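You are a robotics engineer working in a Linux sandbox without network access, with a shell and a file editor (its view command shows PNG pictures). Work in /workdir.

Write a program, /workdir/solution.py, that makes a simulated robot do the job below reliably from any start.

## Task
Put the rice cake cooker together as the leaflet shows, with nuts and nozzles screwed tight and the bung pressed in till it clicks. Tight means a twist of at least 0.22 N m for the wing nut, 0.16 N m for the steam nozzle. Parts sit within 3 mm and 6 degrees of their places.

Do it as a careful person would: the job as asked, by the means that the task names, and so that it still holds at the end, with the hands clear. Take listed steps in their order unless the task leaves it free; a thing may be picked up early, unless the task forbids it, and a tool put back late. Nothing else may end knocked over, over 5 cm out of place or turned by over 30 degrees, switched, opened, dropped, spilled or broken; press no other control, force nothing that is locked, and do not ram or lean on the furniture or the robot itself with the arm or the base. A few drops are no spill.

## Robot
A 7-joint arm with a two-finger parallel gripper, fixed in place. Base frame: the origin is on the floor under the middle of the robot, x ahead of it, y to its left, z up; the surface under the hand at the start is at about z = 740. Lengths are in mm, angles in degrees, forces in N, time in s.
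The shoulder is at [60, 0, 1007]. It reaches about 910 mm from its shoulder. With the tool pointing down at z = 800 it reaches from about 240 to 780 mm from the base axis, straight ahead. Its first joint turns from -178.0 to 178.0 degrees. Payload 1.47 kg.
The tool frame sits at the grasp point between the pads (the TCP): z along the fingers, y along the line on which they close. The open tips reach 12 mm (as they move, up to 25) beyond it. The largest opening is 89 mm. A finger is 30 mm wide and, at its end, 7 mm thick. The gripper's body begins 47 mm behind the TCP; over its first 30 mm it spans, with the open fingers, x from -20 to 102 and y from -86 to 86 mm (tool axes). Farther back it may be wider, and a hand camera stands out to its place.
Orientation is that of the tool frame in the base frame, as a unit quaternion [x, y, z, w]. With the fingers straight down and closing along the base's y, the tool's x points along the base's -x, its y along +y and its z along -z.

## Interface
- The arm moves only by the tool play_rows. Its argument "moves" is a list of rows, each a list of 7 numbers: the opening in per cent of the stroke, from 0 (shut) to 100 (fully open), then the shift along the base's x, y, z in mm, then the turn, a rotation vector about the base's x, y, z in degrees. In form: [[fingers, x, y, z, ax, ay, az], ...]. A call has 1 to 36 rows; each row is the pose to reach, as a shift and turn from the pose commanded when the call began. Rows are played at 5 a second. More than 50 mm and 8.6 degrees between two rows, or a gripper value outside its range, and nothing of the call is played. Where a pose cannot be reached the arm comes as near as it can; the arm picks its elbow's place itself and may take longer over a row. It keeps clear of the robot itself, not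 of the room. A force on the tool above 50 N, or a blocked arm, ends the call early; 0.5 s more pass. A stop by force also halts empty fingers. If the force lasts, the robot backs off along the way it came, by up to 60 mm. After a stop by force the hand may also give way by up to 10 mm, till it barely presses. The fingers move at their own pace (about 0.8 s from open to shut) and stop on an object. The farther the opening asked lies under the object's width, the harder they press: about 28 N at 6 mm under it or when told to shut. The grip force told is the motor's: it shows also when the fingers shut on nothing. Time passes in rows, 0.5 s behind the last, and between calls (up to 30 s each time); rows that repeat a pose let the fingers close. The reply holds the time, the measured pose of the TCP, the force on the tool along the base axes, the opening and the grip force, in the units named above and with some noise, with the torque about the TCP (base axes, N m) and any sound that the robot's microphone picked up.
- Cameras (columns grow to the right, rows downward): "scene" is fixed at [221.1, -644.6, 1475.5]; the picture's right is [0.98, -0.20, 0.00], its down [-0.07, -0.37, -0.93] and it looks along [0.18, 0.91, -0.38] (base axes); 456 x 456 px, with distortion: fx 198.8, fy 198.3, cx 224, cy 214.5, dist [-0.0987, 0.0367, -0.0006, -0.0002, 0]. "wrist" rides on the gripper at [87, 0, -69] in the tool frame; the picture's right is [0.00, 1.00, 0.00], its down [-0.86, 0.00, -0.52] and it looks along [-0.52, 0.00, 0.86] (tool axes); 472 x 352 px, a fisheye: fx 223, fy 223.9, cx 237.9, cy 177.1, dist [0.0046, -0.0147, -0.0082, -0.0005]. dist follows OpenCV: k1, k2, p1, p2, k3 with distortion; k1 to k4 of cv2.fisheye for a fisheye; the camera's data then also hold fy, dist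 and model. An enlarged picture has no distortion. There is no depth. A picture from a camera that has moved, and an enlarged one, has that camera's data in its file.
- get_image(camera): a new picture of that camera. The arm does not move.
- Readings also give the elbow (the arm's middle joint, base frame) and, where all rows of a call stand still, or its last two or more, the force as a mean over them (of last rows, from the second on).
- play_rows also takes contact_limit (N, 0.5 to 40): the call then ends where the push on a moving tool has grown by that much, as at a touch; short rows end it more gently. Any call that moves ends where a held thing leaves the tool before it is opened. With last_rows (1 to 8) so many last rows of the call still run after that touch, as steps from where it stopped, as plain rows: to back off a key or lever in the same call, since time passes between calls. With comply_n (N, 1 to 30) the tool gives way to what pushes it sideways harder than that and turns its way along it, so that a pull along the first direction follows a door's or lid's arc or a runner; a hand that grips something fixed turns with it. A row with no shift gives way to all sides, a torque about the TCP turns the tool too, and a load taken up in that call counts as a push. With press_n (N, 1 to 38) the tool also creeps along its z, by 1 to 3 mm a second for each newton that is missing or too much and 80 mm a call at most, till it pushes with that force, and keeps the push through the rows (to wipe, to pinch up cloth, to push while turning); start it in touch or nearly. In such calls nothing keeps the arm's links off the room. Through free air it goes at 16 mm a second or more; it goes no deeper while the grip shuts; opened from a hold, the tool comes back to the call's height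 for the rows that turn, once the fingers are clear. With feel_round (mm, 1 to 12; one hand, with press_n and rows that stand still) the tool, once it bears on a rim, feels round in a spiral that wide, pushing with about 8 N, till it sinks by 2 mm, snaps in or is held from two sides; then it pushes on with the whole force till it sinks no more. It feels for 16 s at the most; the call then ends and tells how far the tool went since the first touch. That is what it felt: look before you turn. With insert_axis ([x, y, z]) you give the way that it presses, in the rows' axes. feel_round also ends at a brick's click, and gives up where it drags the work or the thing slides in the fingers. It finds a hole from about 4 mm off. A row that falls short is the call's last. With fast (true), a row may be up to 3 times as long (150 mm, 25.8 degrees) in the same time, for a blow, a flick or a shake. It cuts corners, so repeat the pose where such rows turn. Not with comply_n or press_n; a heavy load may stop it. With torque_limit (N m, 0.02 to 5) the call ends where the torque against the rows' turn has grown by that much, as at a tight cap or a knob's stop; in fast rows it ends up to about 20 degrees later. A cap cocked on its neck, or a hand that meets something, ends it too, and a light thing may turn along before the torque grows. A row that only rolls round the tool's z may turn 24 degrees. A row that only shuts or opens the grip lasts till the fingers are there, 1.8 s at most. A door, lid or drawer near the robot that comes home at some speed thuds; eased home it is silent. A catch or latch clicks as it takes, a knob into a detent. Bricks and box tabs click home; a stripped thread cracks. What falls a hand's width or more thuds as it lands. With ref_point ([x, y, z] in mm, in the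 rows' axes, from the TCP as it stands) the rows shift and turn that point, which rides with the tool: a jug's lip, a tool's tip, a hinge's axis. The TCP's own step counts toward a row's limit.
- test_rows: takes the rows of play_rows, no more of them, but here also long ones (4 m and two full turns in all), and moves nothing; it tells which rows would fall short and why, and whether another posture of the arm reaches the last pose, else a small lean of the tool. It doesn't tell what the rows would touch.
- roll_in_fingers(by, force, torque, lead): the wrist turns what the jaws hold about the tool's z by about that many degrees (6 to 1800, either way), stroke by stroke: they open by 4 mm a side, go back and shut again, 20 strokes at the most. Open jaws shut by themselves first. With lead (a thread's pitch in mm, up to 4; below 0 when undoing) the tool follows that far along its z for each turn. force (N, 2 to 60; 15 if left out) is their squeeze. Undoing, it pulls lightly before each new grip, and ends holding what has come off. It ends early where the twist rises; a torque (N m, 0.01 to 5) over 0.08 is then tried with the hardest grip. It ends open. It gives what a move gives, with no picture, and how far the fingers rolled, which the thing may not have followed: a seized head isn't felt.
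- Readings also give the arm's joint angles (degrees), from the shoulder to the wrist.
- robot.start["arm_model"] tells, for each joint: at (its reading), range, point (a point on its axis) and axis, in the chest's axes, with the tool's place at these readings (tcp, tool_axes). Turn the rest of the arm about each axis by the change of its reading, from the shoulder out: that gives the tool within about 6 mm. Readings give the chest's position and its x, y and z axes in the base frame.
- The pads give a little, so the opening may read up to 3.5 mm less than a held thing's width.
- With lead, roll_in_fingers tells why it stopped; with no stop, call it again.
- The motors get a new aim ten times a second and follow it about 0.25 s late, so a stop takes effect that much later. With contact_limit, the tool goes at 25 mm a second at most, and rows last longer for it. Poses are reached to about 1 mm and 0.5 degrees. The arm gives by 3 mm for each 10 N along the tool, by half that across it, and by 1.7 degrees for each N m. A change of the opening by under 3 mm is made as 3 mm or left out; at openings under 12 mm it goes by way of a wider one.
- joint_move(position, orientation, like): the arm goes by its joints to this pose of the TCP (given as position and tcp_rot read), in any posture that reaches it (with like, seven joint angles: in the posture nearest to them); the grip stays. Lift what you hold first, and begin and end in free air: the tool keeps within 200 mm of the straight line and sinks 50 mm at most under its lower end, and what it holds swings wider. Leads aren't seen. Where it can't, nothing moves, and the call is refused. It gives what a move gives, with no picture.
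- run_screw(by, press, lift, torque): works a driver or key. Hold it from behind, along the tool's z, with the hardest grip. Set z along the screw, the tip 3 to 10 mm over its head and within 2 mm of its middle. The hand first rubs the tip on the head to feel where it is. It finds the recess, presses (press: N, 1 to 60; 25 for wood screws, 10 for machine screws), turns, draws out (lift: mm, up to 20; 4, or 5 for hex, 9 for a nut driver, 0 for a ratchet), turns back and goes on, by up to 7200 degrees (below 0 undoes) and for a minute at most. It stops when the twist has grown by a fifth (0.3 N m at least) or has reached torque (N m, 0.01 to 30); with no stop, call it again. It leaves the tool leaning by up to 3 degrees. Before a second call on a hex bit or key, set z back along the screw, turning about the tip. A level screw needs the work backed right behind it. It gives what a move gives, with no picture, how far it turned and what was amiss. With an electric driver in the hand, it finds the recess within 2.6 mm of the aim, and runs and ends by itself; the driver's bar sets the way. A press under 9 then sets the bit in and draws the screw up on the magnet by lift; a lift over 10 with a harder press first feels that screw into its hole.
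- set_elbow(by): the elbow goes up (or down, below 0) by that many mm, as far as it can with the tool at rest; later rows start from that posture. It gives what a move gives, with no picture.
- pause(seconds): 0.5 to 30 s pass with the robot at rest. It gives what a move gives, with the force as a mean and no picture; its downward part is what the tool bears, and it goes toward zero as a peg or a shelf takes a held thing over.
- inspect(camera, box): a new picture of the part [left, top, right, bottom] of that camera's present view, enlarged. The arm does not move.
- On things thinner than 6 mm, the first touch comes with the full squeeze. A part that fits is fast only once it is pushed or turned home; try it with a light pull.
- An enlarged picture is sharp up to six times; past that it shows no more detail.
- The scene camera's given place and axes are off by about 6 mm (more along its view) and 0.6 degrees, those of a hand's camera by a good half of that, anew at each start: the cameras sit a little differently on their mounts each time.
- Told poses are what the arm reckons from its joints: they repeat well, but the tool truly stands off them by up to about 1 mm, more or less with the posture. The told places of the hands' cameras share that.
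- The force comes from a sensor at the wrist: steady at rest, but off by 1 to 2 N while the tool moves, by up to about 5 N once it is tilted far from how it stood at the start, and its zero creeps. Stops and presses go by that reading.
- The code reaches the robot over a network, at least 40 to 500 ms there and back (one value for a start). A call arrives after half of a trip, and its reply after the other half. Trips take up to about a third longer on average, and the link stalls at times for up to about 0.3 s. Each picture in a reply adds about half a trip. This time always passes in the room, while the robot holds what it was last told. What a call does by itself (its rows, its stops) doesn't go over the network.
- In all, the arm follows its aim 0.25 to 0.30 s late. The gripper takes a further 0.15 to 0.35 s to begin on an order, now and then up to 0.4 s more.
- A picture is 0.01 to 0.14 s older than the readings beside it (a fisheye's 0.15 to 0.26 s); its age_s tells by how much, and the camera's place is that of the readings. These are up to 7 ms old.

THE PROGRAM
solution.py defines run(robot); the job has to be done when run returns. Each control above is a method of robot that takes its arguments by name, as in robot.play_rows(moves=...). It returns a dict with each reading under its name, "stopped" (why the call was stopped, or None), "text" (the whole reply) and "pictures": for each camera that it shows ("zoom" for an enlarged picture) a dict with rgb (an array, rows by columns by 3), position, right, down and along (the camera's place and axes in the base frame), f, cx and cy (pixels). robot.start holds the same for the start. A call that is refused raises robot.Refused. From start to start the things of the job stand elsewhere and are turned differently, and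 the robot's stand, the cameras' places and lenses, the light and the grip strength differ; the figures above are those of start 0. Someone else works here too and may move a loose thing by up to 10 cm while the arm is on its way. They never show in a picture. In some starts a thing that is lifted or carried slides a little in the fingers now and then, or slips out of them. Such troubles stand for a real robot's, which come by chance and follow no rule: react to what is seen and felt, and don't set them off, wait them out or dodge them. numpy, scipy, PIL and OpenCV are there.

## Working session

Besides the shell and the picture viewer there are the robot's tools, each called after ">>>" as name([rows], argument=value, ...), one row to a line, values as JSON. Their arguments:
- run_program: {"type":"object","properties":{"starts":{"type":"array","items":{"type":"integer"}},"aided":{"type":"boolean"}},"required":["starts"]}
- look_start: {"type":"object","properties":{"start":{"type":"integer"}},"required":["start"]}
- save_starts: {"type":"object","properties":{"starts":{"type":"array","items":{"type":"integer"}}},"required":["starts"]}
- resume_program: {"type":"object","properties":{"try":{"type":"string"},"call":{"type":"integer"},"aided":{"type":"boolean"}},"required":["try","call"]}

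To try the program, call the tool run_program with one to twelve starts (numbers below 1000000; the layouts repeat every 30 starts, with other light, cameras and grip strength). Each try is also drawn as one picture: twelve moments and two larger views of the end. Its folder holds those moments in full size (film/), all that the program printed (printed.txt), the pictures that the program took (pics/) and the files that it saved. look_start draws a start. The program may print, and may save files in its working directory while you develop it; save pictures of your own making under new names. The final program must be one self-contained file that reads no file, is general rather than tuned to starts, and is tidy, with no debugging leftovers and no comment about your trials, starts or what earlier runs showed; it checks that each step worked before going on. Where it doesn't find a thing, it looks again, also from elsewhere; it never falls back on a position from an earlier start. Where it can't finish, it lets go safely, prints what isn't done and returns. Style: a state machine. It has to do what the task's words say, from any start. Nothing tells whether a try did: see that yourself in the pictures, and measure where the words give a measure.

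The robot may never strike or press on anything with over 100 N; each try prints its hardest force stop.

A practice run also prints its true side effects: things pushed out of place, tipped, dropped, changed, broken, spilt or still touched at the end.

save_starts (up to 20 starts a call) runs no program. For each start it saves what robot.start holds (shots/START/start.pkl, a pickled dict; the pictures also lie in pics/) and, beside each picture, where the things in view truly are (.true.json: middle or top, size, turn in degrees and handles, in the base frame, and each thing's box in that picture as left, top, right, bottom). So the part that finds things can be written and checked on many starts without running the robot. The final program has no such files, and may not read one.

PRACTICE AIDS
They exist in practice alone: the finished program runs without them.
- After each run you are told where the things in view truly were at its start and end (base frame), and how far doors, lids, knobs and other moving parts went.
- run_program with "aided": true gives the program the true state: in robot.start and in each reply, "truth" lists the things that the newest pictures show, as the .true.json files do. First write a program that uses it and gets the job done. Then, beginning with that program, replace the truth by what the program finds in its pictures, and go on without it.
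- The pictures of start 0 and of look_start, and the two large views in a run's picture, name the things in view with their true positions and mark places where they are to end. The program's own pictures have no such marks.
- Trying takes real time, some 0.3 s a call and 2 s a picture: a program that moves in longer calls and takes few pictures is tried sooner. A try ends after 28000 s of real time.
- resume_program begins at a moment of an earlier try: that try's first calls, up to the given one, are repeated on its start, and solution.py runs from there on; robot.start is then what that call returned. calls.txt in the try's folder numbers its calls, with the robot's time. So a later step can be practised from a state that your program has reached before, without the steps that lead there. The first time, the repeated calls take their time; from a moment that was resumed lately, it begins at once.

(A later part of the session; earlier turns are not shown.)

```bash
cd /workdir; cat dev/build.sh dev/spy.py dev/d1.py; cat tmp/lg.sh; ls runs | tail -20
```

```text
#!/bin/bash
# build.sh final | build.sh 'STOP expr' 'RESUME expr'
cd /workdir
cat src/a_geom.py src/b_parts.py src/c_vision.py src/d_arm.py src/e_plan.py src/f_job.py > solution.py
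[ "$1" = final ] && exit
names=$(python3 - <<'P'
import re
s=open('/workdir/src/f_job.py').read().split('# ---- states',1)[1]
print(re.findall(r'    def (\w+)\(self\):',s))
P
)
printf '\nSTATE_NAMES=%s\nSTOP=lambda job,name: %s\nRESUME=%s\n' "$names" "${1:-False}" "${2:-None}" >> solution.py
cat dev/spy.py >> solution.py
[ -n "$3" ] && cat "$3" >> solution.py
python3 -m py_compile solution.py


# ================= dev harness
import pickle, time, traceback, os, builtins
LOG=[]; OUT=open('log.txt','w')
def say(*a): print(*a,file=OUT,flush=True)
def r1(v,n=1): return np.round(np.asarray(v,float),n).tolist()
NAMES={'cooker drum':DRUM,'splash plate':PLATE,'sealing ring':RING,'cooker lid':LID,'bamboo tube':TUBE,'wing nut':NUT,'steam nozzle':NOZZLE,'filler bung':BUNG}
KINDS={k.name:k for k in NAMES.values()}
CALLS=[0]; CAP=1700
class Spy:
    def __init__(s,robot): s.r=robot; s.start=robot.start; s.Refused=robot.Refused; s.n=0; s.truth=[]; s.t=0
    def __getattr__(s,name):
        def call(**kw):
            s.n+=1; CALLS[0]+=1
            if CALLS[0]>CAP: raise Stop()
            try: r=getattr(s.r,name)(**kw)
            except s.r.Refused as e:
                say(f'  #{s.n} {name} REFUSED {e} {kw if name=="joint_move" else ""}'); s.n-=1; raise
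            k={a:b for a,b in r.items() if a!='pictures'}
            k['pictures']={c:{**p,'rgb':cv2.imencode('.png',p['rgb'])[1]} for c,p in r.get('pictures',{}).items()}
            LOG.append((name,kw,k))
            if r.get('truth'): s.truth=r['truth']
            if 'position' in r and (name!='pause'):
                s.t=r['time']; o={a:b for a,b in kw.items() if a not in('moves','position','orientation','like')}
                extra={a:b for a,b in r.items() if not a.startswith('stopped') and a not in('text','time','position','tcp_rot','gripper_width','grip_force','contact_force','mean force','moment','joint angles','truth','pictures','elbow','chest position','chest axes','stopped','arm_model',"joints allow a turn about the tool's z of")}
                say(f"  #{s.n} t{r['time']} {name[:4]} {len(kw.get('moves',[])) or ''} {r1(kw['moves'][-1]) if 'moves' in kw else ''} {o or ''} p{r['position']} w{r['gripper_width']} F{r.get('mean force') or r['contact_force']} M{r['moment'][2]} q{[round(x) for x in r['joint angles']]} {(r['stopped'] or '').split(';')[0]} {extra or ''}")
            return r
        return call
def terr(t):
    c=t.middle if t.kind is not DRUM else apply(t.pose,[-3.2,0,60])
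    U=[u for u in SPY.truth if NAMES.get(u['name']) is t.kind]
    if not U: return 'no truth'
    u=min(U,key=lambda u:np.linalg.norm(c-u['centre']))
    return f"err{r1(c-u['centre'])} yaw{round(wrap(t.yaw-u['yaw']+(90 if t.kind is NUT else 0),t.kind.period),1) if t.kind.period else ''} tilt {t.tilt:.0f}/{u['tilt']}"
_fit=fit_edges; QUIET=[]; _fh=fit_held
def fit_held(picture,thing,others):
    QUIET.append(1); r=_fh(picture,thing,others); QUIET.pop(); g=picture.tool@shift(Z*18); m=inverse(g)@r[1].pose@inverse(thing.pose)@g
    say(f"    HELD #{SPY.n} {thing.kind.name} share {r[0]:.2f} slid {r1(m[:3,3])} {r1(rotation_between(np.eye(4),m))} before {terr(thing)} after {terr(r[1])}")
    return r
def fit_edges(pictures,things,others,spreads,*a,**k):
    if QUIET: return _fit(pictures,things,others,spreads,*a,**k)
    before=things[0].pose; m=things[0].middle; b=terr(things[0]); r=_fit(pictures,things,others,spreads,*a,**k)
    say(f"    FIT #{SPY.n} {things[0].kind.name}x{len(things)} {len(pictures)}pic spr{spreads[2]} share {r[0]:.2f} hits {r[1]} moved {r1(things[0].middle-m)} {r1(rotation_between(before,things[0].pose))} before {b} after {terr(things[0])}"+(f' mount {r1(pictures[0].lens.mount,2)}' if k.get('calibrate') else ''))
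    return r
_rec=recognise; _fs=fit_seated; _fl=find_loose
def recognise(pictures,guess,reach,others):
    QUIET.append(1); r=_rec(pictures,guess,reach,others); QUIET.pop()
    say(f"    REC #{SPY.n} {guess.kind.name} {r[0]:.2f} moved {r1(r[1].middle-guess.middle)} {wrap(r[1].yaw-guess.yaw):.0f} {terr(r[1])}")
    return r
def fit_seated(pictures,thing,others):
    QUIET.append(1); r=_fs(pictures,thing,others); QUIET.pop()
    say(f"    SEATED #{SPY.n} {thing.kind.name} {r[0]:.2f} off {r1(r[1].middle-thing.middle)} tilt {r[1].tilt:.1f} nominal {terr(thing)}")
    return r
_ff=find_fallen
def find_fallen(*a):
    QUIET.append(1); r=_ff(*a); QUIET.pop()
    say(f"    FALLEN #{SPY.n} {r[1].kind.name} {len(a[0])}pic {r[0]:.2f} at {r1(r[1].middle,0)} {terr(r[1])}")
    return r
def find_loose(*a):
    r=_fl(*a)
    say(f"    LOOSE #{SPY.n}",*[f"{t.kind.name[-4:]}{r1(t.middle[:2],0)}t{t.tilt:.0f}" for t in r[0]],'| doubt',*[f"{t.kind.name[-4:]}{r1(t.middle[:2],0)}" for t in r[1]])
    return r
def dump(job):
    sc=job.scene; T=lambda t:None if t is None else (t.kind.name,t.pose,t.askew)
    p=job.plan; every=sc.things()
    return dict(aim=job.arm.aim,mount=job.arm.lens.mount,asked=job.arm.asked,held_width=job.arm.held_width,top=sc.top,leaflet=None if sc.leaflet is None else sc.leaflet.pose,
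        drum=T(sc.drum),loose=[T(t) for t in sc.loose],seats=[(T(s.thing),{a:b for a,b in vars(s).items() if a not in('kind','thing','place')}) for s in sc.seats],
        seat=None if job.seat not in sc.seats else sc.seats.index(job.seat),held=job.held is not None,
        plan=None if p is None or p.thing not in every else (every.index(p.thing),{**vars(p.grasp),'kind':p.grasp.kind.name},p.spin,p.goal,p.rest),
        way_out=job.way_out,askew=job.cocked,fallen=T(job.fallen),simple={a:b for a,b in vars(job).items() if isinstance(b,(int,float,bool))})
def restore(job,d):
    sc=job.scene; T=lambda t:None if t is None else Thing(KINDS[t[0]],*t[1:])
    job.arm.lens.mount=d['mount']; job.arm.asked=d['asked']; job.arm.held_width=d['held_width']; sc.top=d['top']; sc.margins=cv2.distanceTransform(sc.top,cv2.DIST_L2,5)*TABLE_GRID.cell; sc.leaflet=None if d['leaflet'] is None else Leaflet(d['leaflet'])
    sc.drum=T(d['drum']); sc.loose=[T(t) for t in d['loose']]
    for s,(t,v) in zip(sc.seats,d['seats']): s.thing=T(t); vars(s).update(v)
    job.seat=None if d['seat'] is None else sc.seats[d['seat']]
    if d['plan']:
        i,g,spin,goal,rest=d['plan']; G=Grasp.__new__(Grasp); G.straight=False; vars(G).update(g); G.kind=KINDS[g['kind']]
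        job.plan=Plan(sc.things()[i],G,spin,goal,rest)
    job.held=job.plan.thing if d['held'] else None
    vars(job).update(d['simple']); job.way_out=d.get('way_out',[]); job.cocked=d.get('askew'); job.fallen=next((t for t in sc.loose if t.askew),T(d.get('fallen')))
STATES={}
class Stop(BaseException): pass
def watch(name):
    f=getattr(Job,name)
    @functools.wraps(f)
    def g(self):
        if DEPTH: return f(self)
        STATES[SPY.n]=(name,pickle.dumps(dump(self)))
        p=self.plan
        say(f"== #{SPY.n} t{SPY.t} {name} seat {self.seat and self.seat.kind.name} "+(f"{p.thing.kind.name} tilt {p.thing.tilt:.0f} at {r1(p.thing.middle,0)} r{flat(p.thing.middle-SHOULDER):.0f} lean {angle_between((p.thing.pose@p.grasp.on_part)[:3,2],-Z):.0f} "+('seat' if p.goal is None else f'to {r1(p.rest[:3,3],0)}') if name=='pick' else f'by {r1(place_of(p.goal)-place_of(p.thing.pose@p.grasp.on_part),0)}' if name=='push_cooker' else ''))
        if STOP(self,name): raise Stop()
        DEPTH.append(1)
        try: return f(self)
        except Trouble as e: say('!! TROUBLE',name,e); raise
        finally: DEPTH.pop()
    setattr(Job,name,g)
DEPTH=[]
_fo=Job.foot_height
def _foot(self):
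    h=_fo(self)
    if self.held: say(f'    FOOT #{SPY.n} {self.seat.kind.name} {h:.1f}')
    return h
Job.foot_height=_foot
for _n in STATE_NAMES: watch(_n)
def run(robot):
    global SPY
    SPY=Spy(robot); first=robot.start; state='survey'
    try:
        if RESUME:
            old=pickle.load(open(f'/workdir/runs/{RESUME[0]}/log.pkl','rb')); first=old['start']; SPY.start=first
            job=Job(SPY); state,d=old['states'][RESUME[1]]; d0=pickle.loads(d); restore(job,d0); SPY.n=RESUME[1]
            job.arm.aim=d0['aim']; job.arm.read(robot.start if 'position' in robot.start else [r for _,_,r in old['log'][:RESUME[1]-old['n0']] if 'position' in r][-1])
            state=RESUME[2] if len(RESUME)>2 else state
        else: job=Job(SPY)
        job.run(getattr(job,state))
    except Stop: pass
    except Exception: say(traceback.format_exc()); print(traceback.format_exc()[-600:])
    pickle.dump(dict(log=LOG,states=STATES,start=first,n0=RESUME[1] if RESUME else 0),open('log.pkl','wb'))

# drop tests near the cooker: data only
import zlib
def setup(job):
    global RNG,MODE
    RNG=np.random.default_rng(zlib.crc32(job.arm.robot.start['pictures']['wrist']['rgb'].tobytes())+SEED)
    MODE=RNG.choice(['plate','ring','lid','lid','small','small','tubes']); say('MODE',MODE)
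SEED=1; MODE=None; DROPS=[]
def drop_at(self,dist):
    scene=self.scene; load=self.plan.grasp.load
    stops=scene.room([self.held]).route(self.arm.joints,seat_way(scene,self.seat,self.plan.grasp,self.plan.spin)[0],round(self.arm.opening),load)
    goal=place_of(scene.seat_pose(self.seat)); done=[stops[0]]
    for a,b in zip(stops,stops[1:]):
        for q in joint_steps(a,b,0.4):
            c=place_of(self.arm.kinematics.forward(q)[0]@inverse(self.plan.grasp.on_part))
            if flat(c-goal)<dist: break
        else: done.append(b); continue
        done.append(q); break
    self.arm.follow(done); t=self.in_hand(); kind=t.kind
    self.arm.open(self.plan.grasp.opening+20); self.arm.read(SPY.pause(seconds=2)); self.rise(70)
    DROPS.append(SPY.n); thing,self.held=self.held,None
    return t,thing
def report(self,t,pics=True):
    seen={}
    if pics:
        self.arm.open(20); drum=self.scene.drum
        for side,lean in ((0,25),(80,0),(-80,0),(160,0)):
            pose=view_pose(self.scene,apply(drum.pose,Z*90),side,lean,330)
            if pose is None: continue
            self.travel(pose); self.arm.picture(np.vstack([circle(apply(drum.pose,Z*z),215,16) for z in (0,130)]))
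            for u in SPY.truth:
                if NAMES.get(u['name']) is t.kind: seen[tuple(u['centre'])]=u
    inv=inverse(self.scene.drum.pose)
    known=[o.middle for o in self.scene.things() if o.kind is t.kind]
    new=[u for c,u in seen.items() if all(np.linalg.norm(k-c)>6 for k in known)]
    say('DROP',SPY.n,t.kind.name,'from',r1(apply(inv,t.middle),0),'to',[(r1(apply(inv,u['centre']),0),'r%.0f'%flat(apply(inv,u['centre'])),u['tilt']) for u in new])
    return new
_carry=Job.carry
def carry(self):
    if MODE is None: setup(self)
    kind=self.seat.kind
    if {'plate':PLATE,'ring':RING,'lid':LID}.get(MODE) is kind:
        t,thing=drop_at(self,RNG.uniform(20,170)); self.scene.loose.remove(thing); new=report(self,t); self.troubles=self.plans=0
        if len(DROPS)>4 or not new or new[0]['tilt']>3 or new[0]['centre'][2]>TABLE+kind.middle[2]+3: raise Stop()
        return self.survey
    if MODE=='small' and kind.radius<60 or MODE=='tubes' and kind in (BUNG,TUBE):
        t,thing=drop_at(self,RNG.uniform(3,110)); self.scene.loose.remove(thing); new=report(self,t)
        for u in new[:1]:
            o=Thing(kind,shift(np.array(u['centre'])-kind.middle)); GHOSTS.append(o)
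        self.scene.seats.remove(self.seat); self.troubles=self.plans=0
        return self.choose
    return _carry(self)
GHOSTS=[]
_th=Scene.things
Scene.things=lambda s,but=(): _th(s,but)+GHOSTS
Job.carry=carry
_ns=Scene.next_seat
def next_seat(s):
    if MODE=='tubes': s.seats=[q for q in s.seats if q.kind is not NUT]
    return _ns(s)
Scene.next_seat=next_seat
#!/bin/bash
# lg.sh run from to : compact log
awk -v a=$2 -v b=$3 '{ if (match($0,/#[0-9]+/)) n=substr($0,RSTART+1,RLENGTH-1)+0; if (n>=a && n<=b) print }' /workdir/runs/$1/log.txt | sed -E 's/ q\[[^]]*\]//; s/stopped in row ([0-9]+): the force on the tool changed by as much as was asked/TOUCH r\1/; s/\.0([],])/\1/g; s/-0([],])/0\1/g; s/, /,/g; s/.contact_limit.: /cl/; s/ +/ /g' | cut -c1-${4:-230}
043_start45
043_start46
043_start47
043_start48
043_start49
043_start66
044_start39
045_start39
046_start60
046_start61
046_start62
046_start63
046_start64
046_start65
046_start67
046_start68
046_start69
046_start70
046_start71
046_start72
```

```bash
cd /workdir; dev/build.sh "job.troubles>=6"; cp -r src tmp/src_047
```

```text
(no output)
```

>>> run_program(starts=[73,74,75,76,77,78,79,90,91,92,93,94], aided=true)

```text
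start 73: the program ran to its end; ended at 1400 s after 620 calls; force stops 0; side effects: none; picture: runs/047_start73/film.png
truly, at the start (base frame, mm): cooker drum middle [380.0, 384.0, 800.0], turned -45.0 degrees; splash plate middle [657.0, 345.0, 786.0], turned -26.0 degrees; sealing ring middle [483.0, 153.0, 744.0], turned -140.0 degrees; cooker lid middle [265.0, 650.0, 755.0], turned 109.0 degrees; bamboo tube middle [136.0, 509.0, 795.0], turned 39.0 degrees; bamboo tube middle [481.0, 515.0, 795.0], turned -126.0 degrees; bamboo tube middle [50.0, 568.0, 795.0], turned 97.0 degrees; wing nut middle [201.0, 328.0, 748.0], turned 50.0 degrees; wing nut middle [621.0, 58.0, 748.0], turned 34.0 degrees; steam nozzle middle [283.0, 214.0, 751.0], turned -91.0 degrees; steam nozzle middle [225.0, 266.0, 751.0], turned -111.0 degrees; steam nozzle middle [335.0, 184.0, 751.0], turned -139.0 degrees; filler bung middle [698.0, 204.0, 755.0], turned 80.0 degrees
truly, at the end (base frame, mm): cooker drum middle [381.0, 385.0, 800.0], turned -51.0 degrees; sealing ring middle [383.0, 383.0, 844.0], turned -116.0 degrees; cooker lid middle [383.0, 384.0, 863.0], turned 129.0 degrees; bamboo tube middle [415.0, 345.0, 940.0], turned 87.0 degrees; bamboo tube middle [384.0, 384.0, 940.0], turned -48.0 degrees; bamboo tube middle [352.0, 422.0, 940.0], turned 135.0 degrees; wing nut middle [305.0, 320.0, 863.0], turned 21.0 degrees; wing nut middle [460.0, 446.0, 863.0], turned 0.0 degrees; steam nozzle middle [351.0, 422.0, 891.0], turned -30.0 degrees; steam nozzle middle [383.0, 384.0, 891.0], turned -22.0 degrees; steam nozzle middle [415.0, 345.0, 891.0], turned -60.0 degrees; filler bung middle [312.0, 470.0, 843.0], turned -169.0 degrees
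solution.py:31: RuntimeWarning: invalid value encountered in divide
  return v / np.linalg.norm(v)
The cooker is together.

start 74: the program ran to its end; ended at 1460 s after 695 calls; force stops 0; side effects: none; picture: runs/047_start74/film.png
truly, at the start (base frame, mm): cooker drum middle [398.0, 489.0, 800.0], turned -48.0 degrees; splash plate middle [667.0, 407.0, 786.0], turned 98.0 degrees; sealing ring middle [541.0, 198.0, 744.0], turned -3.0 degrees; cooker lid middle [275.0, 699.0, 755.0], turned -42.0 degrees; bamboo tube middle [29.0, 620.0, 795.0], turned 9.0 degrees; bamboo tube middle [14.0, 719.0, 795.0], turned 63.0 degrees; bamboo tube middle [119.0, 588.0, 795.0], turned -78.0 degrees; wing nut middle [195.0, 471.0, 748.0], turned 44.0 degrees; wing nut middle [370.0, 296.0, 748.0], turned 148.0 degrees; steam nozzle middle [148.0, 534.0, 751.0], turned 23.0 degrees; steam nozzle middle [306.0, 371.0, 751.0], turned -179.0 degrees; steam nozzle middle [212.0, 413.0, 751.0], turned 111.0 degrees; filler bung middle [701.0, 257.0, 755.0], turned -19.0 degrees
truly, at the end (base frame, mm): cooker drum middle [396.0, 486.0, 800.0], turned -52.0 degrees; sealing ring middle [398.0, 483.0, 844.0], turned 27.0 degrees; cooker lid middle [398.0, 484.0, 863.0], turned -52.0 degrees; bamboo tube middle [368.0, 523.0, 940.0], turned 44.0 degrees; bamboo tube middle [429.0, 444.0, 940.0], turned 97.0 degrees; bamboo tube middle [399.0, 483.0, 940.0], turned -50.0 degrees; wing nut middle [319.0, 423.0, 863.0], turned -150.0 degrees; wing nut middle [477.0, 545.0, 863.0], turned 7.0 degrees; steam nozzle middle [368.0, 523.0, 891.0], turned 85.0 degrees; steam nozzle middle [429.0, 444.0, 891.0], turned -55.0 degrees; steam nozzle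 middle [398.0, 484.0, 891.0], turned -58.0 degrees; filler bung middle [330.0, 572.0, 843.0], turned 88.0 degrees
The cooker is together.

start 75: the program ran to its end; ended at 1523 s after 772 calls; force stops 0; side effects: none; picture: runs/047_start75/film.png
truly, at the start (base frame, mm): cooker drum middle [490.0, 103.0, 800.0], turned -90.0 degrees; splash plate middle [609.0, -181.0, 786.0], turned 26.0 degrees; sealing ring middle [378.0, -210.0, 744.0], turned -152.0 degrees; cooker lid middle [549.0, 404.0, 755.0], turned 86.0 degrees; bamboo tube middle [357.0, 332.0, 795.0], turned -136.0 degrees; bamboo tube middle [340.0, 405.0, 795.0], turned 129.0 degrees; bamboo tube middle [407.0, 539.0, 795.0], turned 118.0 degrees; wing nut middle [327.0, 270.0, 748.0], turned 30.0 degrees; wing nut middle [320.0, 139.0, 748.0], turned -9.0 degrees; steam nozzle middle [672.0, 80.0, 751.0], turned -79.0 degrees; steam nozzle middle [336.0, -10.0, 751.0], turned -117.0 degrees; steam nozzle middle [398.0, 270.0, 751.0], turned 34.0 degrees; filler bung middle [642.0, -336.0, 755.0], turned 153.0 degrees
truly, at the end (base frame, mm): cooker drum middle [488.0, 104.0, 800.0], turned -92.0 degrees; sealing ring middle [487.0, 102.0, 844.0], turned -111.0 degrees; cooker lid middle [487.0, 102.0, 863.0], turned 88.0 degrees; bamboo tube middle [488.0, 101.0, 940.0], turned -111.0 degrees; bamboo tube middle [489.0, 151.0, 940.0], turned 161.0 degrees; bamboo tube middle [485.0, 52.0, 940.0], turned 154.0 degrees; wing nut middle [387.0, 105.0, 863.0], turned -7.0 degrees; wing nut middle [587.0, 97.0, 863.0], turned 100.0 degrees; steam nozzle middle [487.0, 102.0, 891.0], turned -92.0 degrees; steam nozzle middle [489.0, 152.0, 891.0], turned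 -65.0 degrees; steam nozzle middle [485.0, 52.0, 891.0], turned -106.0 degrees; filler bung middle [492.0, 213.0, 843.0], turned -80.0 degrees
Trouble in carry: the part slipped out of the fingers
Trouble in transfer: the part slipped out of the fingers
The cooker is together.

start 76: the program ran to its end; ended at 1402 s after 766 calls; force stops 0; side effects: none; picture: runs/047_start76/film.png
truly, at the start (base frame, mm): cooker drum middle [415.0, 348.0, 800.0], turned -45.0 degrees; splash plate middle [655.0, 256.0, 786.0], turned -46.0 degrees; sealing ring middle [550.0, 87.0, 744.0], turned 46.0 degrees; cooker lid middle [252.0, 640.0, 755.0], turned 46.0 degrees; bamboo tube middle [234.0, 394.0, 795.0], turned -60.0 degrees; bamboo tube middle [97.0, 612.0, 795.0], turned -20.0 degrees; bamboo tube middle [202.0, 463.0, 795.0], turned -73.0 degrees; wing nut middle [247.0, 306.0, 748.0], turned 64.0 degrees; wing nut middle [321.0, 489.0, 748.0], turned 113.0 degrees; steam nozzle middle [313.0, 236.0, 751.0], turned -171.0 degrees; steam nozzle middle [159.0, 547.0, 751.0], turned -85.0 degrees; steam nozzle middle [132.0, 445.0, 751.0], turned 175.0 degrees; filler bung middle [761.0, 208.0, 755.0], turned -117.0 degrees
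truly, at the end (base frame, mm): cooker drum middle [414.0, 347.0, 800.0], turned -45.0 degrees; splash plate middle [417.0, 346.0, 791.0], turned -19.0 degrees; sealing ring middle [417.0, 346.0, 846.0], turned 76.0 degrees; cooker lid middle [290.0, 595.0, 755.0], turned 63.0 degrees; bamboo tube middle [234.0, 394.0, 795.0], turned -60.0 degrees; bamboo tube middle [97.0, 612.0, 795.0], turned -20.0 degrees; bamboo tube middle [202.0, 463.0, 795.0], turned -73.0 degrees; wing nut middle [247.0, 306.0, 748.0], turned 64.0 degrees; wing nut middle [321.0, 489.0, 748.0], turned 113.0 degrees; steam nozzle middle [313.0, 236.0, 751.0], turned -171.0 degrees; steam nozzle middle [159.0, 547.0, 751.0], turned -85.0 degrees; steam nozzle middle [132.0, 445.0, 751.0], turned 175.0 degrees; filler bung middle [761.0, 208.0, 755.0], turned -117.0 degrees
Trouble in pick: the splash plate is not where it was
Trouble in carry: the part slipped out of the fingers
solution.py:31: RuntimeWarning: invalid value encountered in divide
  return v / np.linalg.norm(v)
Trouble in insert: the lid does not go onto its seat
Trouble in insert: the lid does not go onto its seat
Trouble in insert: the lid does not go onto its seat
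Trouble in insert: the lid does not go onto its seat
Trouble in recover: the part slipped out of the fingers

start 77: the program ran to its end; ended at 1451 s after 645 calls; force stops 0; side effects: none; picture: runs/047_start77/film.png
truly, at the start (base frame, mm): cooker drum middle [524.0, 399.0, 800.0], turned 40.0 degrees; splash plate middle [696.0, 270.0, 786.0], turned -54.0 degrees; sealing ring middle [575.0, 71.0, 744.0], turned 16.0 degrees; cooker lid middle [343.0, 650.0, 755.0], turned -123.0 degrees; bamboo tube middle [134.0, 471.0, 795.0], turned -58.0 degrees; bamboo tube middle [162.0, 587.0, 795.0], turned 51.0 degrees; bamboo tube middle [266.0, 395.0, 795.0], turned -136.0 degrees; wing nut middle [171.0, 506.0, 748.0], turned 144.0 degrees; wing nut middle [370.0, 174.0, 748.0], turned -30.0 degrees; steam nozzle middle [243.0, 531.0, 751.0], turned 33.0 degrees; steam nozzle middle [384.0, 246.0, 751.0], turned -116.0 degrees; steam nozzle middle [301.0, 324.0, 751.0], turned -95.0 degrees; filler bung middle [798.0, 132.0, 755.0], turned 94.0 degrees
truly, at the end (base frame, mm): cooker drum middle [523.0, 394.0, 800.0], turned 26.0 degrees; sealing ring middle [526.0, 396.0, 844.0], turned 96.0 degrees; cooker lid middle [526.0, 396.0, 863.0], turned -154.0 degrees; bamboo tube middle [526.0, 396.0, 940.0], turned -114.0 degrees; bamboo tube middle [570.0, 418.0, 940.0], turned -3.0 degrees; bamboo tube middle [481.0, 374.0, 940.0], turned -170.0 degrees; wing nut middle [481.0, 485.0, 863.0], turned -46.0 degrees; wing nut middle [570.0, 306.0, 863.0], turned 176.0 degrees; steam nozzle middle [571.0, 418.0, 891.0], turned -88.0 degrees; steam nozzle middle [526.0, 396.0, 891.0], turned -41.0 degrees; steam nozzle middle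 [481.0, 374.0, 891.0], turned -31.0 degrees; filler bung middle [425.0, 346.0, 843.0], turned 110.0 degrees; cooker leaflet middle [884.0, 444.0, 873.0], turned -35.0 degrees
The cooker is together.

start 78: the program ran to its end; ended at 1828 s after 894 calls; force stops 0; side effects: none; picture: runs/047_start78/film.png
truly, at the start (base frame, mm): cooker drum middle [435.0, 59.0, 800.0], turned -99.0 degrees; splash plate middle [571.0, -217.0, 786.0], turned 152.0 degrees; sealing ring middle [355.0, -195.0, 744.0], turned -90.0 degrees; cooker lid middle [567.0, 372.0, 755.0], turned 62.0 degrees; bamboo tube middle [359.0, 353.0, 795.0], turned 68.0 degrees; bamboo tube middle [375.0, 473.0, 795.0], turned 157.0 degrees; bamboo tube middle [266.0, 443.0, 795.0], turned -176.0 degrees; wing nut middle [265.0, 100.0, 748.0], turned 86.0 degrees; wing nut middle [270.0, 10.0, 748.0], turned 19.0 degrees; steam nozzle middle [373.0, 256.0, 751.0], turned 1.0 degrees; steam nozzle middle [270.0, 272.0, 751.0], turned -124.0 degrees; steam nozzle middle [403.0, -321.0, 751.0], turned 70.0 degrees; filler bung middle [604.0, -347.0, 755.0], turned 155.0 degrees
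truly, at the end (base frame, mm): cooker drum middle [462.0, 18.0, 800.0], turned -112.0 degrees; sealing ring middle [461.0, 16.0, 844.0], turned -61.0 degrees; cooker lid middle [461.0, 15.0, 863.0], turned 68.0 degrees; bamboo tube middle [480.0, 61.0, 940.0], turned 87.0 degrees; bamboo tube middle [442.0, -31.0, 940.0], turned 169.0 degrees; bamboo tube middle [461.0, 15.0, 940.0], turned -173.0 degrees; wing nut middle [368.0, 52.0, 863.0], turned 149.0 degrees; wing nut middle [554.0, -22.0, 863.0], turned 118.0 degrees; steam nozzle middle [461.0, 15.0, 891.0], turned -88.0 degrees; steam nozzle middle [442.0, -32.0, 891.0], turned -72.0 degrees; steam nozzle middle [479.0, 61.0, 891.0], turned 66.0 degrees; filler bung middle [502.0, 119.0, 843.0], turned -89.0 degrees; cooker leaflet middle [777.0, -222.0, 873.0], turned -88.0 degrees
Trouble in transfer: the part slipped out of the fingers
Trouble in carry: the part slipped out of the fingers
The cooker is together.

start 79: the program ran to its end; ended at 1369 s after 669 calls; force stops 0; side effects: none; picture: runs/047_start79/film.png
truly, at the start (base frame, mm): cooker drum middle [403.0, 476.0, 800.0], turned -45.0 degrees; splash plate middle [613.0, 381.0, 786.0], turned 55.0 degrees; sealing ring middle [535.0, 156.0, 744.0], turned 90.0 degrees; cooker lid middle [287.0, 810.0, 755.0], turned 133.0 degrees; bamboo tube middle [77.0, 524.0, 795.0], turned -141.0 degrees; bamboo tube middle [228.0, 568.0, 795.0], turned -12.0 degrees; bamboo tube middle [159.0, 711.0, 795.0], turned -169.0 degrees; wing nut middle [311.0, 222.0, 748.0], turned 126.0 degrees; wing nut middle [183.0, 630.0, 748.0], turned 122.0 degrees; steam nozzle middle [92.0, 609.0, 751.0], turned 148.0 degrees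; steam nozzle middle [313.0, 358.0, 751.0], turned -17.0 degrees; steam nozzle middle [339.0, 306.0, 751.0], turned -48.0 degrees; filler bung middle [687.0, 268.0, 755.0], turned -84.0 degrees
truly, at the end (base frame, mm): cooker drum middle [401.0, 478.0, 800.0], turned -64.0 degrees; sealing ring middle [403.0, 475.0, 844.0], turned 107.0 degrees; cooker lid middle [403.0, 475.0, 863.0], turned 116.0 degrees; bamboo tube middle [381.0, 520.0, 940.0], turned -113.0 degrees; bamboo tube middle [403.0, 475.0, 940.0], turned 31.0 degrees; bamboo tube middle [426.0, 430.0, 940.0], turned -135.0 degrees; wing nut middle [312.0, 431.0, 863.0], turned 27.0 degrees; wing nut middle [492.0, 519.0, 863.0], turned -29.0 degrees; steam nozzle middle [381.0, 520.0, 891.0], turned -11.0 degrees; steam nozzle middle [425.0, 430.0, 891.0], turned -23.0 degrees; steam nozzle middle [403.0, 475.0, 891.0], turned -54.0 degrees; filler bung middle [353.0, 576.0, 843.0], turned 9.0 degrees
The cooker is together.

start 90: the program ran to its end; ended at 1657 s after 756 calls; force stops 0; side effects: none; picture: runs/047_start90/film.png
truly, at the start (base frame, mm): cooker drum middle [530.0, 440.0, 800.0], turned -41.0 degrees; splash plate middle [775.0, 261.0, 786.0], turned 54.0 degrees; sealing ring middle [655.0, 77.0, 744.0], turned 140.0 degrees; cooker lid middle [397.0, 722.0, 755.0], turned -58.0 degrees; bamboo tube middle [135.0, 515.0, 795.0], turned -98.0 degrees; bamboo tube middle [260.0, 526.0, 795.0], turned -170.0 degrees; bamboo tube middle [98.0, 600.0, 795.0], turned -29.0 degrees; wing nut middle [292.0, 427.0, 748.0], turned -16.0 degrees; wing nut middle [570.0, 175.0, 748.0], turned 125.0 degrees; steam nozzle middle [453.0, 283.0,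 751.0], turned -125.0 degrees; steam nozzle middle [390.0, 335.0, 751.0], turned 158.0 degrees; steam nozzle middle [339.0, 382.0, 751.0], turned -58.0 degrees; filler bung middle [605.0, 265.0, 755.0], turned 169.0 degrees
truly, at the end (base frame, mm): cooker drum middle [508.0, 397.0, 800.0], turned -50.0 degrees; sealing ring middle [509.0, 395.0, 844.0], turned 167.0 degrees; cooker lid middle [510.0, 394.0, 863.0], turned -50.0 degrees; bamboo tube middle [542.0, 357.0, 940.0], turned 130.0 degrees; bamboo tube middle [510.0, 394.0, 940.0], turned -110.0 degrees; bamboo tube middle [478.0, 432.0, 940.0], turned 14.0 degrees; wing nut middle [587.0, 458.0, 863.0], turned 170.0 degrees; wing nut middle [433.0, 330.0, 863.0], turned -174.0 degrees; steam nozzle middle [542.0, 356.0, 891.0], turned -34.0 degrees; filler bung middle [438.0, 480.0, 843.0], turned -13.0 degrees
The cooker is together.

start 91: the program ran to its end; ended at 1456 s after 704 calls; force stops 0; side effects: none; picture: runs/047_start91/film.png
truly, at the start (base frame, mm): cooker drum middle [507.0, 46.0, 800.0], turned -95.0 degrees; splash plate middle [595.0, -190.0, 786.0], turned -93.0 degrees; sealing ring middle [400.0, -257.0, 744.0], turned 17.0 degrees; cooker lid middle [589.0, 364.0, 755.0], turned -95.0 degrees; bamboo tube middle [319.0, 434.0, 795.0], turned 19.0 degrees; bamboo tube middle [410.0, 418.0, 795.0], turned -5.0 degrees; bamboo tube middle [329.0, 354.0, 795.0], turned 97.0 degrees; wing nut middle [421.0, 234.0, 748.0], turned -140.0 degrees; wing nut middle [337.0, 48.0, 748.0], turned -11.0 degrees; steam nozzle middle [349.0, 139.0, 751.0], turned 160.0 degrees; steam nozzle middle [291.0, 122.0, 751.0], turned 116.0 degrees; steam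 nozzle middle [317.0, -66.0, 751.0], turned 40.0 degrees; filler bung middle [541.0, -343.0, 755.0], turned -85.0 degrees
truly, at the end (base frame, mm): cooker drum middle [503.0, 48.0, 800.0], turned -99.0 degrees; sealing ring middle [502.0, 46.0, 844.0], turned 46.0 degrees; cooker lid middle [502.0, 46.0, 863.0], turned -99.0 degrees; bamboo tube middle [509.0, 95.0, 940.0], turned 43.0 degrees; bamboo tube middle [501.0, 46.0, 940.0], turned 27.0 degrees; bamboo tube middle [495.0, -3.0, 940.0], turned 126.0 degrees; wing nut middle [403.0, 60.0, 863.0], turned 160.0 degrees; wing nut middle [601.0, 30.0, 863.0], turned -41.0 degrees; steam nozzle middle [509.0, 96.0, 891.0], turned -92.0 degrees; steam nozzle middle [494.0, -3.0, 891.0], turned -102.0 degrees; steam nozzle middle [502.0, 46.0, 891.0], turned -80.0 degrees; filler bung middle [519.0, 156.0, 843.0], turned 32.0 degrees; cooker leaflet middle [813.0, -156.0, 873.0], turned -86.0 degrees
Trouble in pick: the sealing ring is not where it was
The cooker is together.

start 92: the program ran to its end; ended at 1405 s after 664 calls; force stops 0; side effects: none; picture: runs/047_start92/film.png
truly, at the start (base frame, mm): cooker drum middle [345.0, 490.0, 800.0], turned -45.0 degrees; splash plate middle [585.0, 391.0, 786.0], turned 48.0 degrees; sealing ring middle [430.0, 255.0, 744.0], turned 43.0 degrees; cooker lid middle [287.0, 792.0, 755.0], turned -33.0 degrees; bamboo tube middle [-17.0, 715.0, 795.0], turned 25.0 degrees; bamboo tube middle [149.0, 625.0, 795.0], turned 151.0 degrees; bamboo tube middle [76.0, 673.0, 795.0], turned -30.0 degrees; wing nut middle [100.0, 508.0, 748.0], turned -151.0 degrees; wing nut middle [612.0, 188.0, 748.0], turned -151.0 degrees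; steam nozzle middle [283.0, 314.0, 751.0], turned -99.0 degrees; steam nozzle middle [84.0, 583.0, 751.0], turned -39.0 degrees; steam nozzle middle [158.0, 463.0, 751.0], turned -94.0 degrees; filler bung middle [720.0, 275.0, 755.0], turned -79.0 degrees
truly, at the end (base frame, mm): cooker drum middle [339.0, 484.0, 800.0], turned -57.0 degrees; cooker lid middle [341.0, 481.0, 863.0], turned -57.0 degrees; bamboo tube middle [368.0, 438.0, 940.0], turned 51.0 degrees; bamboo tube middle [315.0, 523.0, 940.0], turned -167.0 degrees; bamboo tube middle [341.0, 481.0, 940.0], turned -10.0 degrees; wing nut middle [425.0, 536.0, 863.0], turned -2.0 degrees; wing nut middle [257.0, 427.0, 863.0], turned -46.0 degrees; steam nozzle middle [341.0, 481.0, 891.0], turned -32.0 degrees; steam nozzle middle [368.0, 439.0, 891.0], turned -75.0 degrees; steam nozzle middle [314.0, 523.0, 891.0], turned 1.0 degrees; filler bung middle [280.0, 576.0, 843.0], turned 22.0 degrees
solution.py:31: RuntimeWarning: invalid value encountered in divide
  return v / np.linalg.norm(v)
The cooker is together.

start 93: the program ran to its end; ended at 1812 s after 838 calls; force stops 0; side effects: none; picture: runs/047_start93/film.png
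truly, at the start (base frame, mm): cooker drum middle [461.0, 392.0, 800.0], turned -47.0 degrees; splash plate middle [671.0, 297.0, 786.0], turned -49.0 degrees; sealing ring middle [566.0, 148.0, 744.0], turned -45.0 degrees; cooker lid middle [324.0, 653.0, 755.0], turned -108.0 degrees; bamboo tube middle [109.0, 523.0, 795.0], turned -153.0 degrees; bamboo tube middle [175.0, 394.0, 795.0], turned -147.0 degrees; bamboo tube middle [229.0, 498.0, 795.0], turned 1.0 degrees; wing nut middle [263.0, 422.0, 748.0], turned 32.0 degrees; wing nut middle [399.0, 203.0, 751.0], turned -10.0 degrees; steam nozzle middle [340.0, 259.0, 751.0], turned 159.0 degrees; steam nozzle middle [301.0, 330.0, 751.0], turned -117.0 degrees; steam nozzle middle [483.0, 67.0, 751.0], turned 21.0 degrees; filler bung middle [702.0, 94.0, 755.0], turned -54.0 degrees
truly, at the end (base frame, mm): cooker drum middle [489.0, 386.0, 800.0], turned -49.0 degrees; sealing ring middle [491.0, 384.0, 844.0], turned -18.0 degrees; cooker lid middle [491.0, 383.0, 863.0], turned -48.0 degrees; bamboo tube middle [524.0, 346.0, 940.0], turned 74.0 degrees; bamboo tube middle [459.0, 420.0, 940.0], turned -89.0 degrees; bamboo tube middle [491.0, 383.0, 940.0], turned 60.0 degrees; wing nut middle [566.0, 449.0, 863.0], turned 180.0 degrees; wing nut middle [416.0, 317.0, 863.0], turned 7.0 degrees; steam nozzle middle [525.0, 346.0, 891.0], turned 2.0 degrees; steam nozzle middle [458.0, 421.0, 891.0], turned -19.0 degrees; steam nozzle middle [491.0, 383.0, 891.0], turned 39.0 degrees; filler bung middle [417.0, 467.0, 843.0], turned 71.0 degrees; cooker leaflet middle [840.0, 477.0, 873.0], turned -55.0 degrees
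solution.py:31: RuntimeWarning: invalid value encountered in divide
  return v / np.linalg.norm(v)
Trouble in pick: the steam nozzle is not where it was
Trouble in carry: the part slipped out of the fingers
The cooker is together.

start 94: the program ran to its end; ended at 1451 s after 728 calls; force stops 0; side effects: none; picture: runs/047_start94/film.png
truly, at the start (base frame, mm): cooker drum middle [470.0, 123.0, 800.0], turned -179.0 degrees; splash plate middle [550.0, -78.0, 786.0], turned -92.0 degrees; sealing ring middle [348.0, -211.0, 744.0], turned -162.0 degrees; cooker lid middle [530.0, 502.0, 755.0], turned 143.0 degrees; bamboo tube middle [425.0, 279.0, 795.0], turned 65.0 degrees; bamboo tube middle [299.0, 456.0, 795.0], turned -99.0 degrees; bamboo tube middle [288.0, 523.0, 795.0], turned 119.0 degrees; wing nut middle [349.0, -50.0, 748.0], turned -114.0 degrees; wing nut middle [292.0, -6.0, 748.0], turned -28.0 degrees; steam nozzle middle [267.0, 323.0, 751.0], turned 160.0 degrees; steam nozzle middle [336.0, 369.0, 751.0], turned 30.0 degrees; steam nozzle middle [506.0, 296.0, 751.0], turned -44.0 degrees; filler bung middle [495.0, -240.0, 755.0], turned -137.0 degrees; cooker leaflet middle [756.0, -128.0, 873.0], turned -82.0 degrees
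truly, at the end (base frame, mm): cooker drum middle [469.0, 124.0, 800.0], turned 175.0 degrees; sealing ring middle [466.0, 123.0, 844.0], turned -85.0 degrees; cooker lid middle [466.0, 123.0, 863.0], turned -5.0 degrees; bamboo tube middle [466.0, 123.0, 940.0], turned -38.0 degrees; bamboo tube middle [516.0, 119.0, 940.0], turned 178.0 degrees; bamboo tube middle [416.0, 128.0, 940.0], turned 48.0 degrees; wing nut middle [475.0, 223.0, 863.0], turned 5.0 degrees; wing nut middle [457.0, 24.0, 863.0], turned 103.0 degrees; steam nozzle middle [466.0, 123.0, 891.0], turned -60.0 degrees; steam nozzle middle [516.0, 119.0, 891.0], turned -93.0 degrees; steam nozzle middle [417.0, 127.0, 891.0], turned 161.0 degrees; filler bung middle [577.0, 114.0, 843.0], turned -111.0 degrees; cooker leaflet middle [756.0, -128.0, 873.0], turned -82.0 degrees
Trouble in pick: the steam nozzle is not where it was
The cooker is together.
```

```bash
cd /workdir; grep -n "==\|!!\|SEATED\|FALLEN\|HELD\|FOOT" runs/047_start76/log.txt | cut -c1-220 | head -90
```

```text
1:== #0 t0 survey seat None 
9:== #17 t25.8 find_cooker seat None 
17:== #30 t54.2 take_stock seat None 
19:== #30 t54.2 look_closer seat None 
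20:== #30 t54.2 choose seat None 
21:== #30 t54.2 pick seat splash plate splash plate tilt 0 at [656.0, 258.0, 786.0] r649 lean 0 seat
27:!! TROUBLE pick the splash plate is not where it was
28:== #37 t83.0 recover seat splash plate 
31:== #39 t88.5 survey seat splash plate 
40:== #59 t117.6 find_cooker seat splash plate 
48:== #72 t146.4 take_stock seat splash plate 
50:== #72 t146.4 look_closer seat splash plate 
51:== #72 t146.4 choose seat splash plate 
52:== #72 t146.4 pick seat splash plate splash plate tilt 0 at [665.0, 189.0, 786.0] r634 lean 0 seat
63:== #84 t187.5 carry seat splash plate 
65:== #85 t191.5 insert seat splash plate 
66:    HELD #87 splash plate share 0.90 slid [-0.6, 0.8, -1.6] [0.7, 0.3, 0.0] before err[0.4, -0.6, -0.9] yaw tilt 0/0 after err[0.4, -1.1, 0.7] yaw tilt 1/0
70:    FOOT #90 splash plate 2.0
71:== #90 t205.7 release seat splash plate 
74:== #92 t209.0 check seat splash plate 
79:    SEATED #99 splash plate 0.82 off [-0.1, 0.7, -0.2] tilt 0.3 nominal err[0.7, -1.5, 0.0] yaw tilt 0/0
80:== #99 t218.5 choose seat splash plate 
81:== #99 t218.5 pick seat sealing ring sealing ring tilt 0 at [551.0, 87.0, 744.0] r499 lean 0 seat
91:== #110 t237.9 carry seat sealing ring 
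94:== #113 t242.4 insert seat sealing ring 
95:    HELD #115 sealing ring share 1.04 slid [0.0, 1.2, -0.5] [0.4, 0.4, -0.6] before err[-0.4, -0.4, 0.1] yaw tilt 0/0 after err[-0.1, -1.7, 1.2] yaw tilt 1/0
99:    FOOT #118 sealing ring 4.3
100:== #118 t254.4 release seat sealing ring 
103:== #120 t257.6 check seat sealing ring 
108:    SEATED #127 sealing ring 0.83 off [-1.6, 1.3, 2.6] tilt 1.1 nominal err[1.6, -1.8, -2.0] yaw tilt 0/2
109:== #127 t266.6 reseat seat sealing ring 
116:== #133 t281.0 insert seat sealing ring 
117:    HELD #135 sealing ring share 1.00 slid [0.0, 0.1, -1.4] [-0.2, 0.1, -0.2] before err[0.2, -1.8, 0.2] yaw tilt 1/2 after err[0.1, -2.0, 1.3] yaw tilt 1/2
121:    FOOT #138 sealing ring 4.5
122:== #138 t289.5 release seat sealing ring 
125:== #140 t292.9 check seat sealing ring 
130:    SEATED #147 sealing ring 0.85 off [0.3, 0.4, 2.3] tilt 1.0 nominal err[-0.4, -1.5, -2.0] yaw tilt 0/1
131:== #147 t302.1 reseat seat sealing ring 
138:== #153 t316.6 insert seat sealing ring 
139:    HELD #155 sealing ring share 1.03 slid [-0.3, -0.2, -0.7] [0.2, -0.3, -0.0] before err[0.3, -1.2, -0.1] yaw tilt 1/1 after err[-0.1, -1.3, 1.0] yaw tilt 1/1
143:    FOOT #158 sealing ring 4.5
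144:== #158 t325.3 release seat sealing ring 
147:== #160 t328.6 check seat sealing ring 
152:    SEATED #167 sealing ring 0.80 off [1.2, 1.3, 2.5] tilt 1.5 nominal err[-0.2, -1.5, -2.0] yaw tilt 0/2
153:== #167 t338.1 reseat seat sealing ring 
160:== #173 t352.6 insert seat sealing ring 
161:    HELD #175 sealing ring share 1.03 slid [0.6, 0.2, -1.3] [-0.0, 0.2, -0.7] before err[0.2, -1.3, 0.2] yaw tilt 2/2 after err[0.2, -1.6, 1.5] yaw tilt 1/2
165:    FOOT #178 sealing ring 3.8
166:== #178 t361.4 release seat sealing ring 
169:== #180 t364.5 check seat sealing ring 
174:    SEATED #187 sealing ring 0.89 off [1.2, 1.3, 2.3] tilt 1.5 nominal err[-1.2, -1.7, -2.0] yaw tilt 0/2
175:== #187 t373.6 choose seat sealing ring 
176:== #187 t373.6 pick seat lid lid tilt 0 at [248.0, 642.0, 755.0] r669 lean 0 seat
187:== #199 t395.0 carry seat lid 
189:!! TROUBLE carry the part slipped out of the fingers
190:== #200 t397.2 recover seat lid 
193:== #202 t400.5 survey seat lid 
200:== #218 t422.4 look_round seat lid 
210:    FALLEN #241 lid 7pic 0.82 at [296.0, 600.0, 753.0] err[-0.1, -0.4, -2.2] yaw0.8 tilt 0/0
211:== #241 t462.7 find_cooker seat lid 
219:== #254 t517.9 take_stock seat lid 
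221:== #254 t517.9 look_closer seat lid 
222:== #254 t517.9 choose seat lid 
223:== #254 t517.9 pick seat lid lid tilt 0 at [296.0, 603.0, 755.0] r648 lean 0 seat
234:== #266 t554.1 carry seat lid 
236:== #267 t558.6 insert seat lid 
237:    HELD #269 lid share 0.92 slid [0.3, 0.3, -1.5] [0.2, 0.5, 0.5] before err[-0.3, 0.2, -0.2] yaw0.9 tilt 0/0 after err[-0.2, -0.2, 1.3] yaw0.4 tilt 1/0
241:    FOOT #272 lid 4.6
243:== #273 t569.4 insert seat lid 
244:    HELD #275 lid share 0.93 slid [0.3, -0.0, 0.1] [-0.4, 0.4, 0.2] before err[0.1, -0.5, 1.2] yaw0.9 tilt 0/1 after err[0.4, -0.7, 1.1] yaw0.7 tilt 1/1
248:    FOOT #278 lid 4.7
250:== #279 t578.5 insert seat lid 
251:    HELD #281 lid share 0.92 slid [-0.1, 0.5, -0.3] [-0.3, 0.1, 0.2] before err[0.3, -0.6, 1.0] yaw0.7 tilt 0/1 after err[-0.1, -0.9, 1.3] yaw0.6 tilt 0/1
255:    FOOT #284 lid 12.6
257:== #285 t586.8 insert seat lid 
258:    HELD #287 lid share 0.93 slid [0.2, -0.3, 0.0] [0.1, 0.2, 0.0] before err[-0.5, -0.5, 2.0] yaw1.1 tilt 0/0 after err[-0.2, -0.4, 2.0] yaw1.0 tilt 0/0
262:    FOOT #290 lid 12.4
264:== #291 t595.1 insert seat lid 
265:    HELD #293 lid share 0.94 slid [-0.3, -0.2, 0.2] [0.1, 0.0, 0.0] before err[-0.1, -1.2, 1.4] yaw1.0 tilt 0/0 after err[-0.2, -0.9, 1.2] yaw1.0 tilt 0/0
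269:    FOOT #296 lid 4.9
271:== #297 t604.5 insert seat lid 
272:    HELD #299 lid share 0.92 slid [0.2, 0.1, -0.1] [-0.3, 0.4, 0.3] before err[-0.5, -0.2, 1.0] yaw1.0 tilt 0/1 after err[-0.4, -0.4, 1.1] yaw0.7 tilt 1/1
276:    FOOT #302 lid 5.0
278:== #303 t613.3 insert seat lid 
279:    HELD #305 lid share 0.92 slid [-0.5, 0.1, 0.2] [-0.3, 0.1, 0.1] before err[0.5, -0.6, 1.3] yaw0.7 tilt 0/1 after err[0.1, -0.4, 1.2] yaw0.6 tilt 0/1
283:    FOOT #308 lid 5.4
285:== #309 t622.5 insert seat lid 
286:    HELD #311 lid share 0.95 slid [0.3, -0.1, -0.2] [0.0, 0.1, -0.0] before err[-0.7, 0.2, 1.7] yaw0.7 tilt 0/0 after err[-0.4, 0.0, 1.9] yaw0.7 tilt 0/0
290:    FOOT #314 lid 12.8
292:== #315 t630.5 insert seat lid 
```

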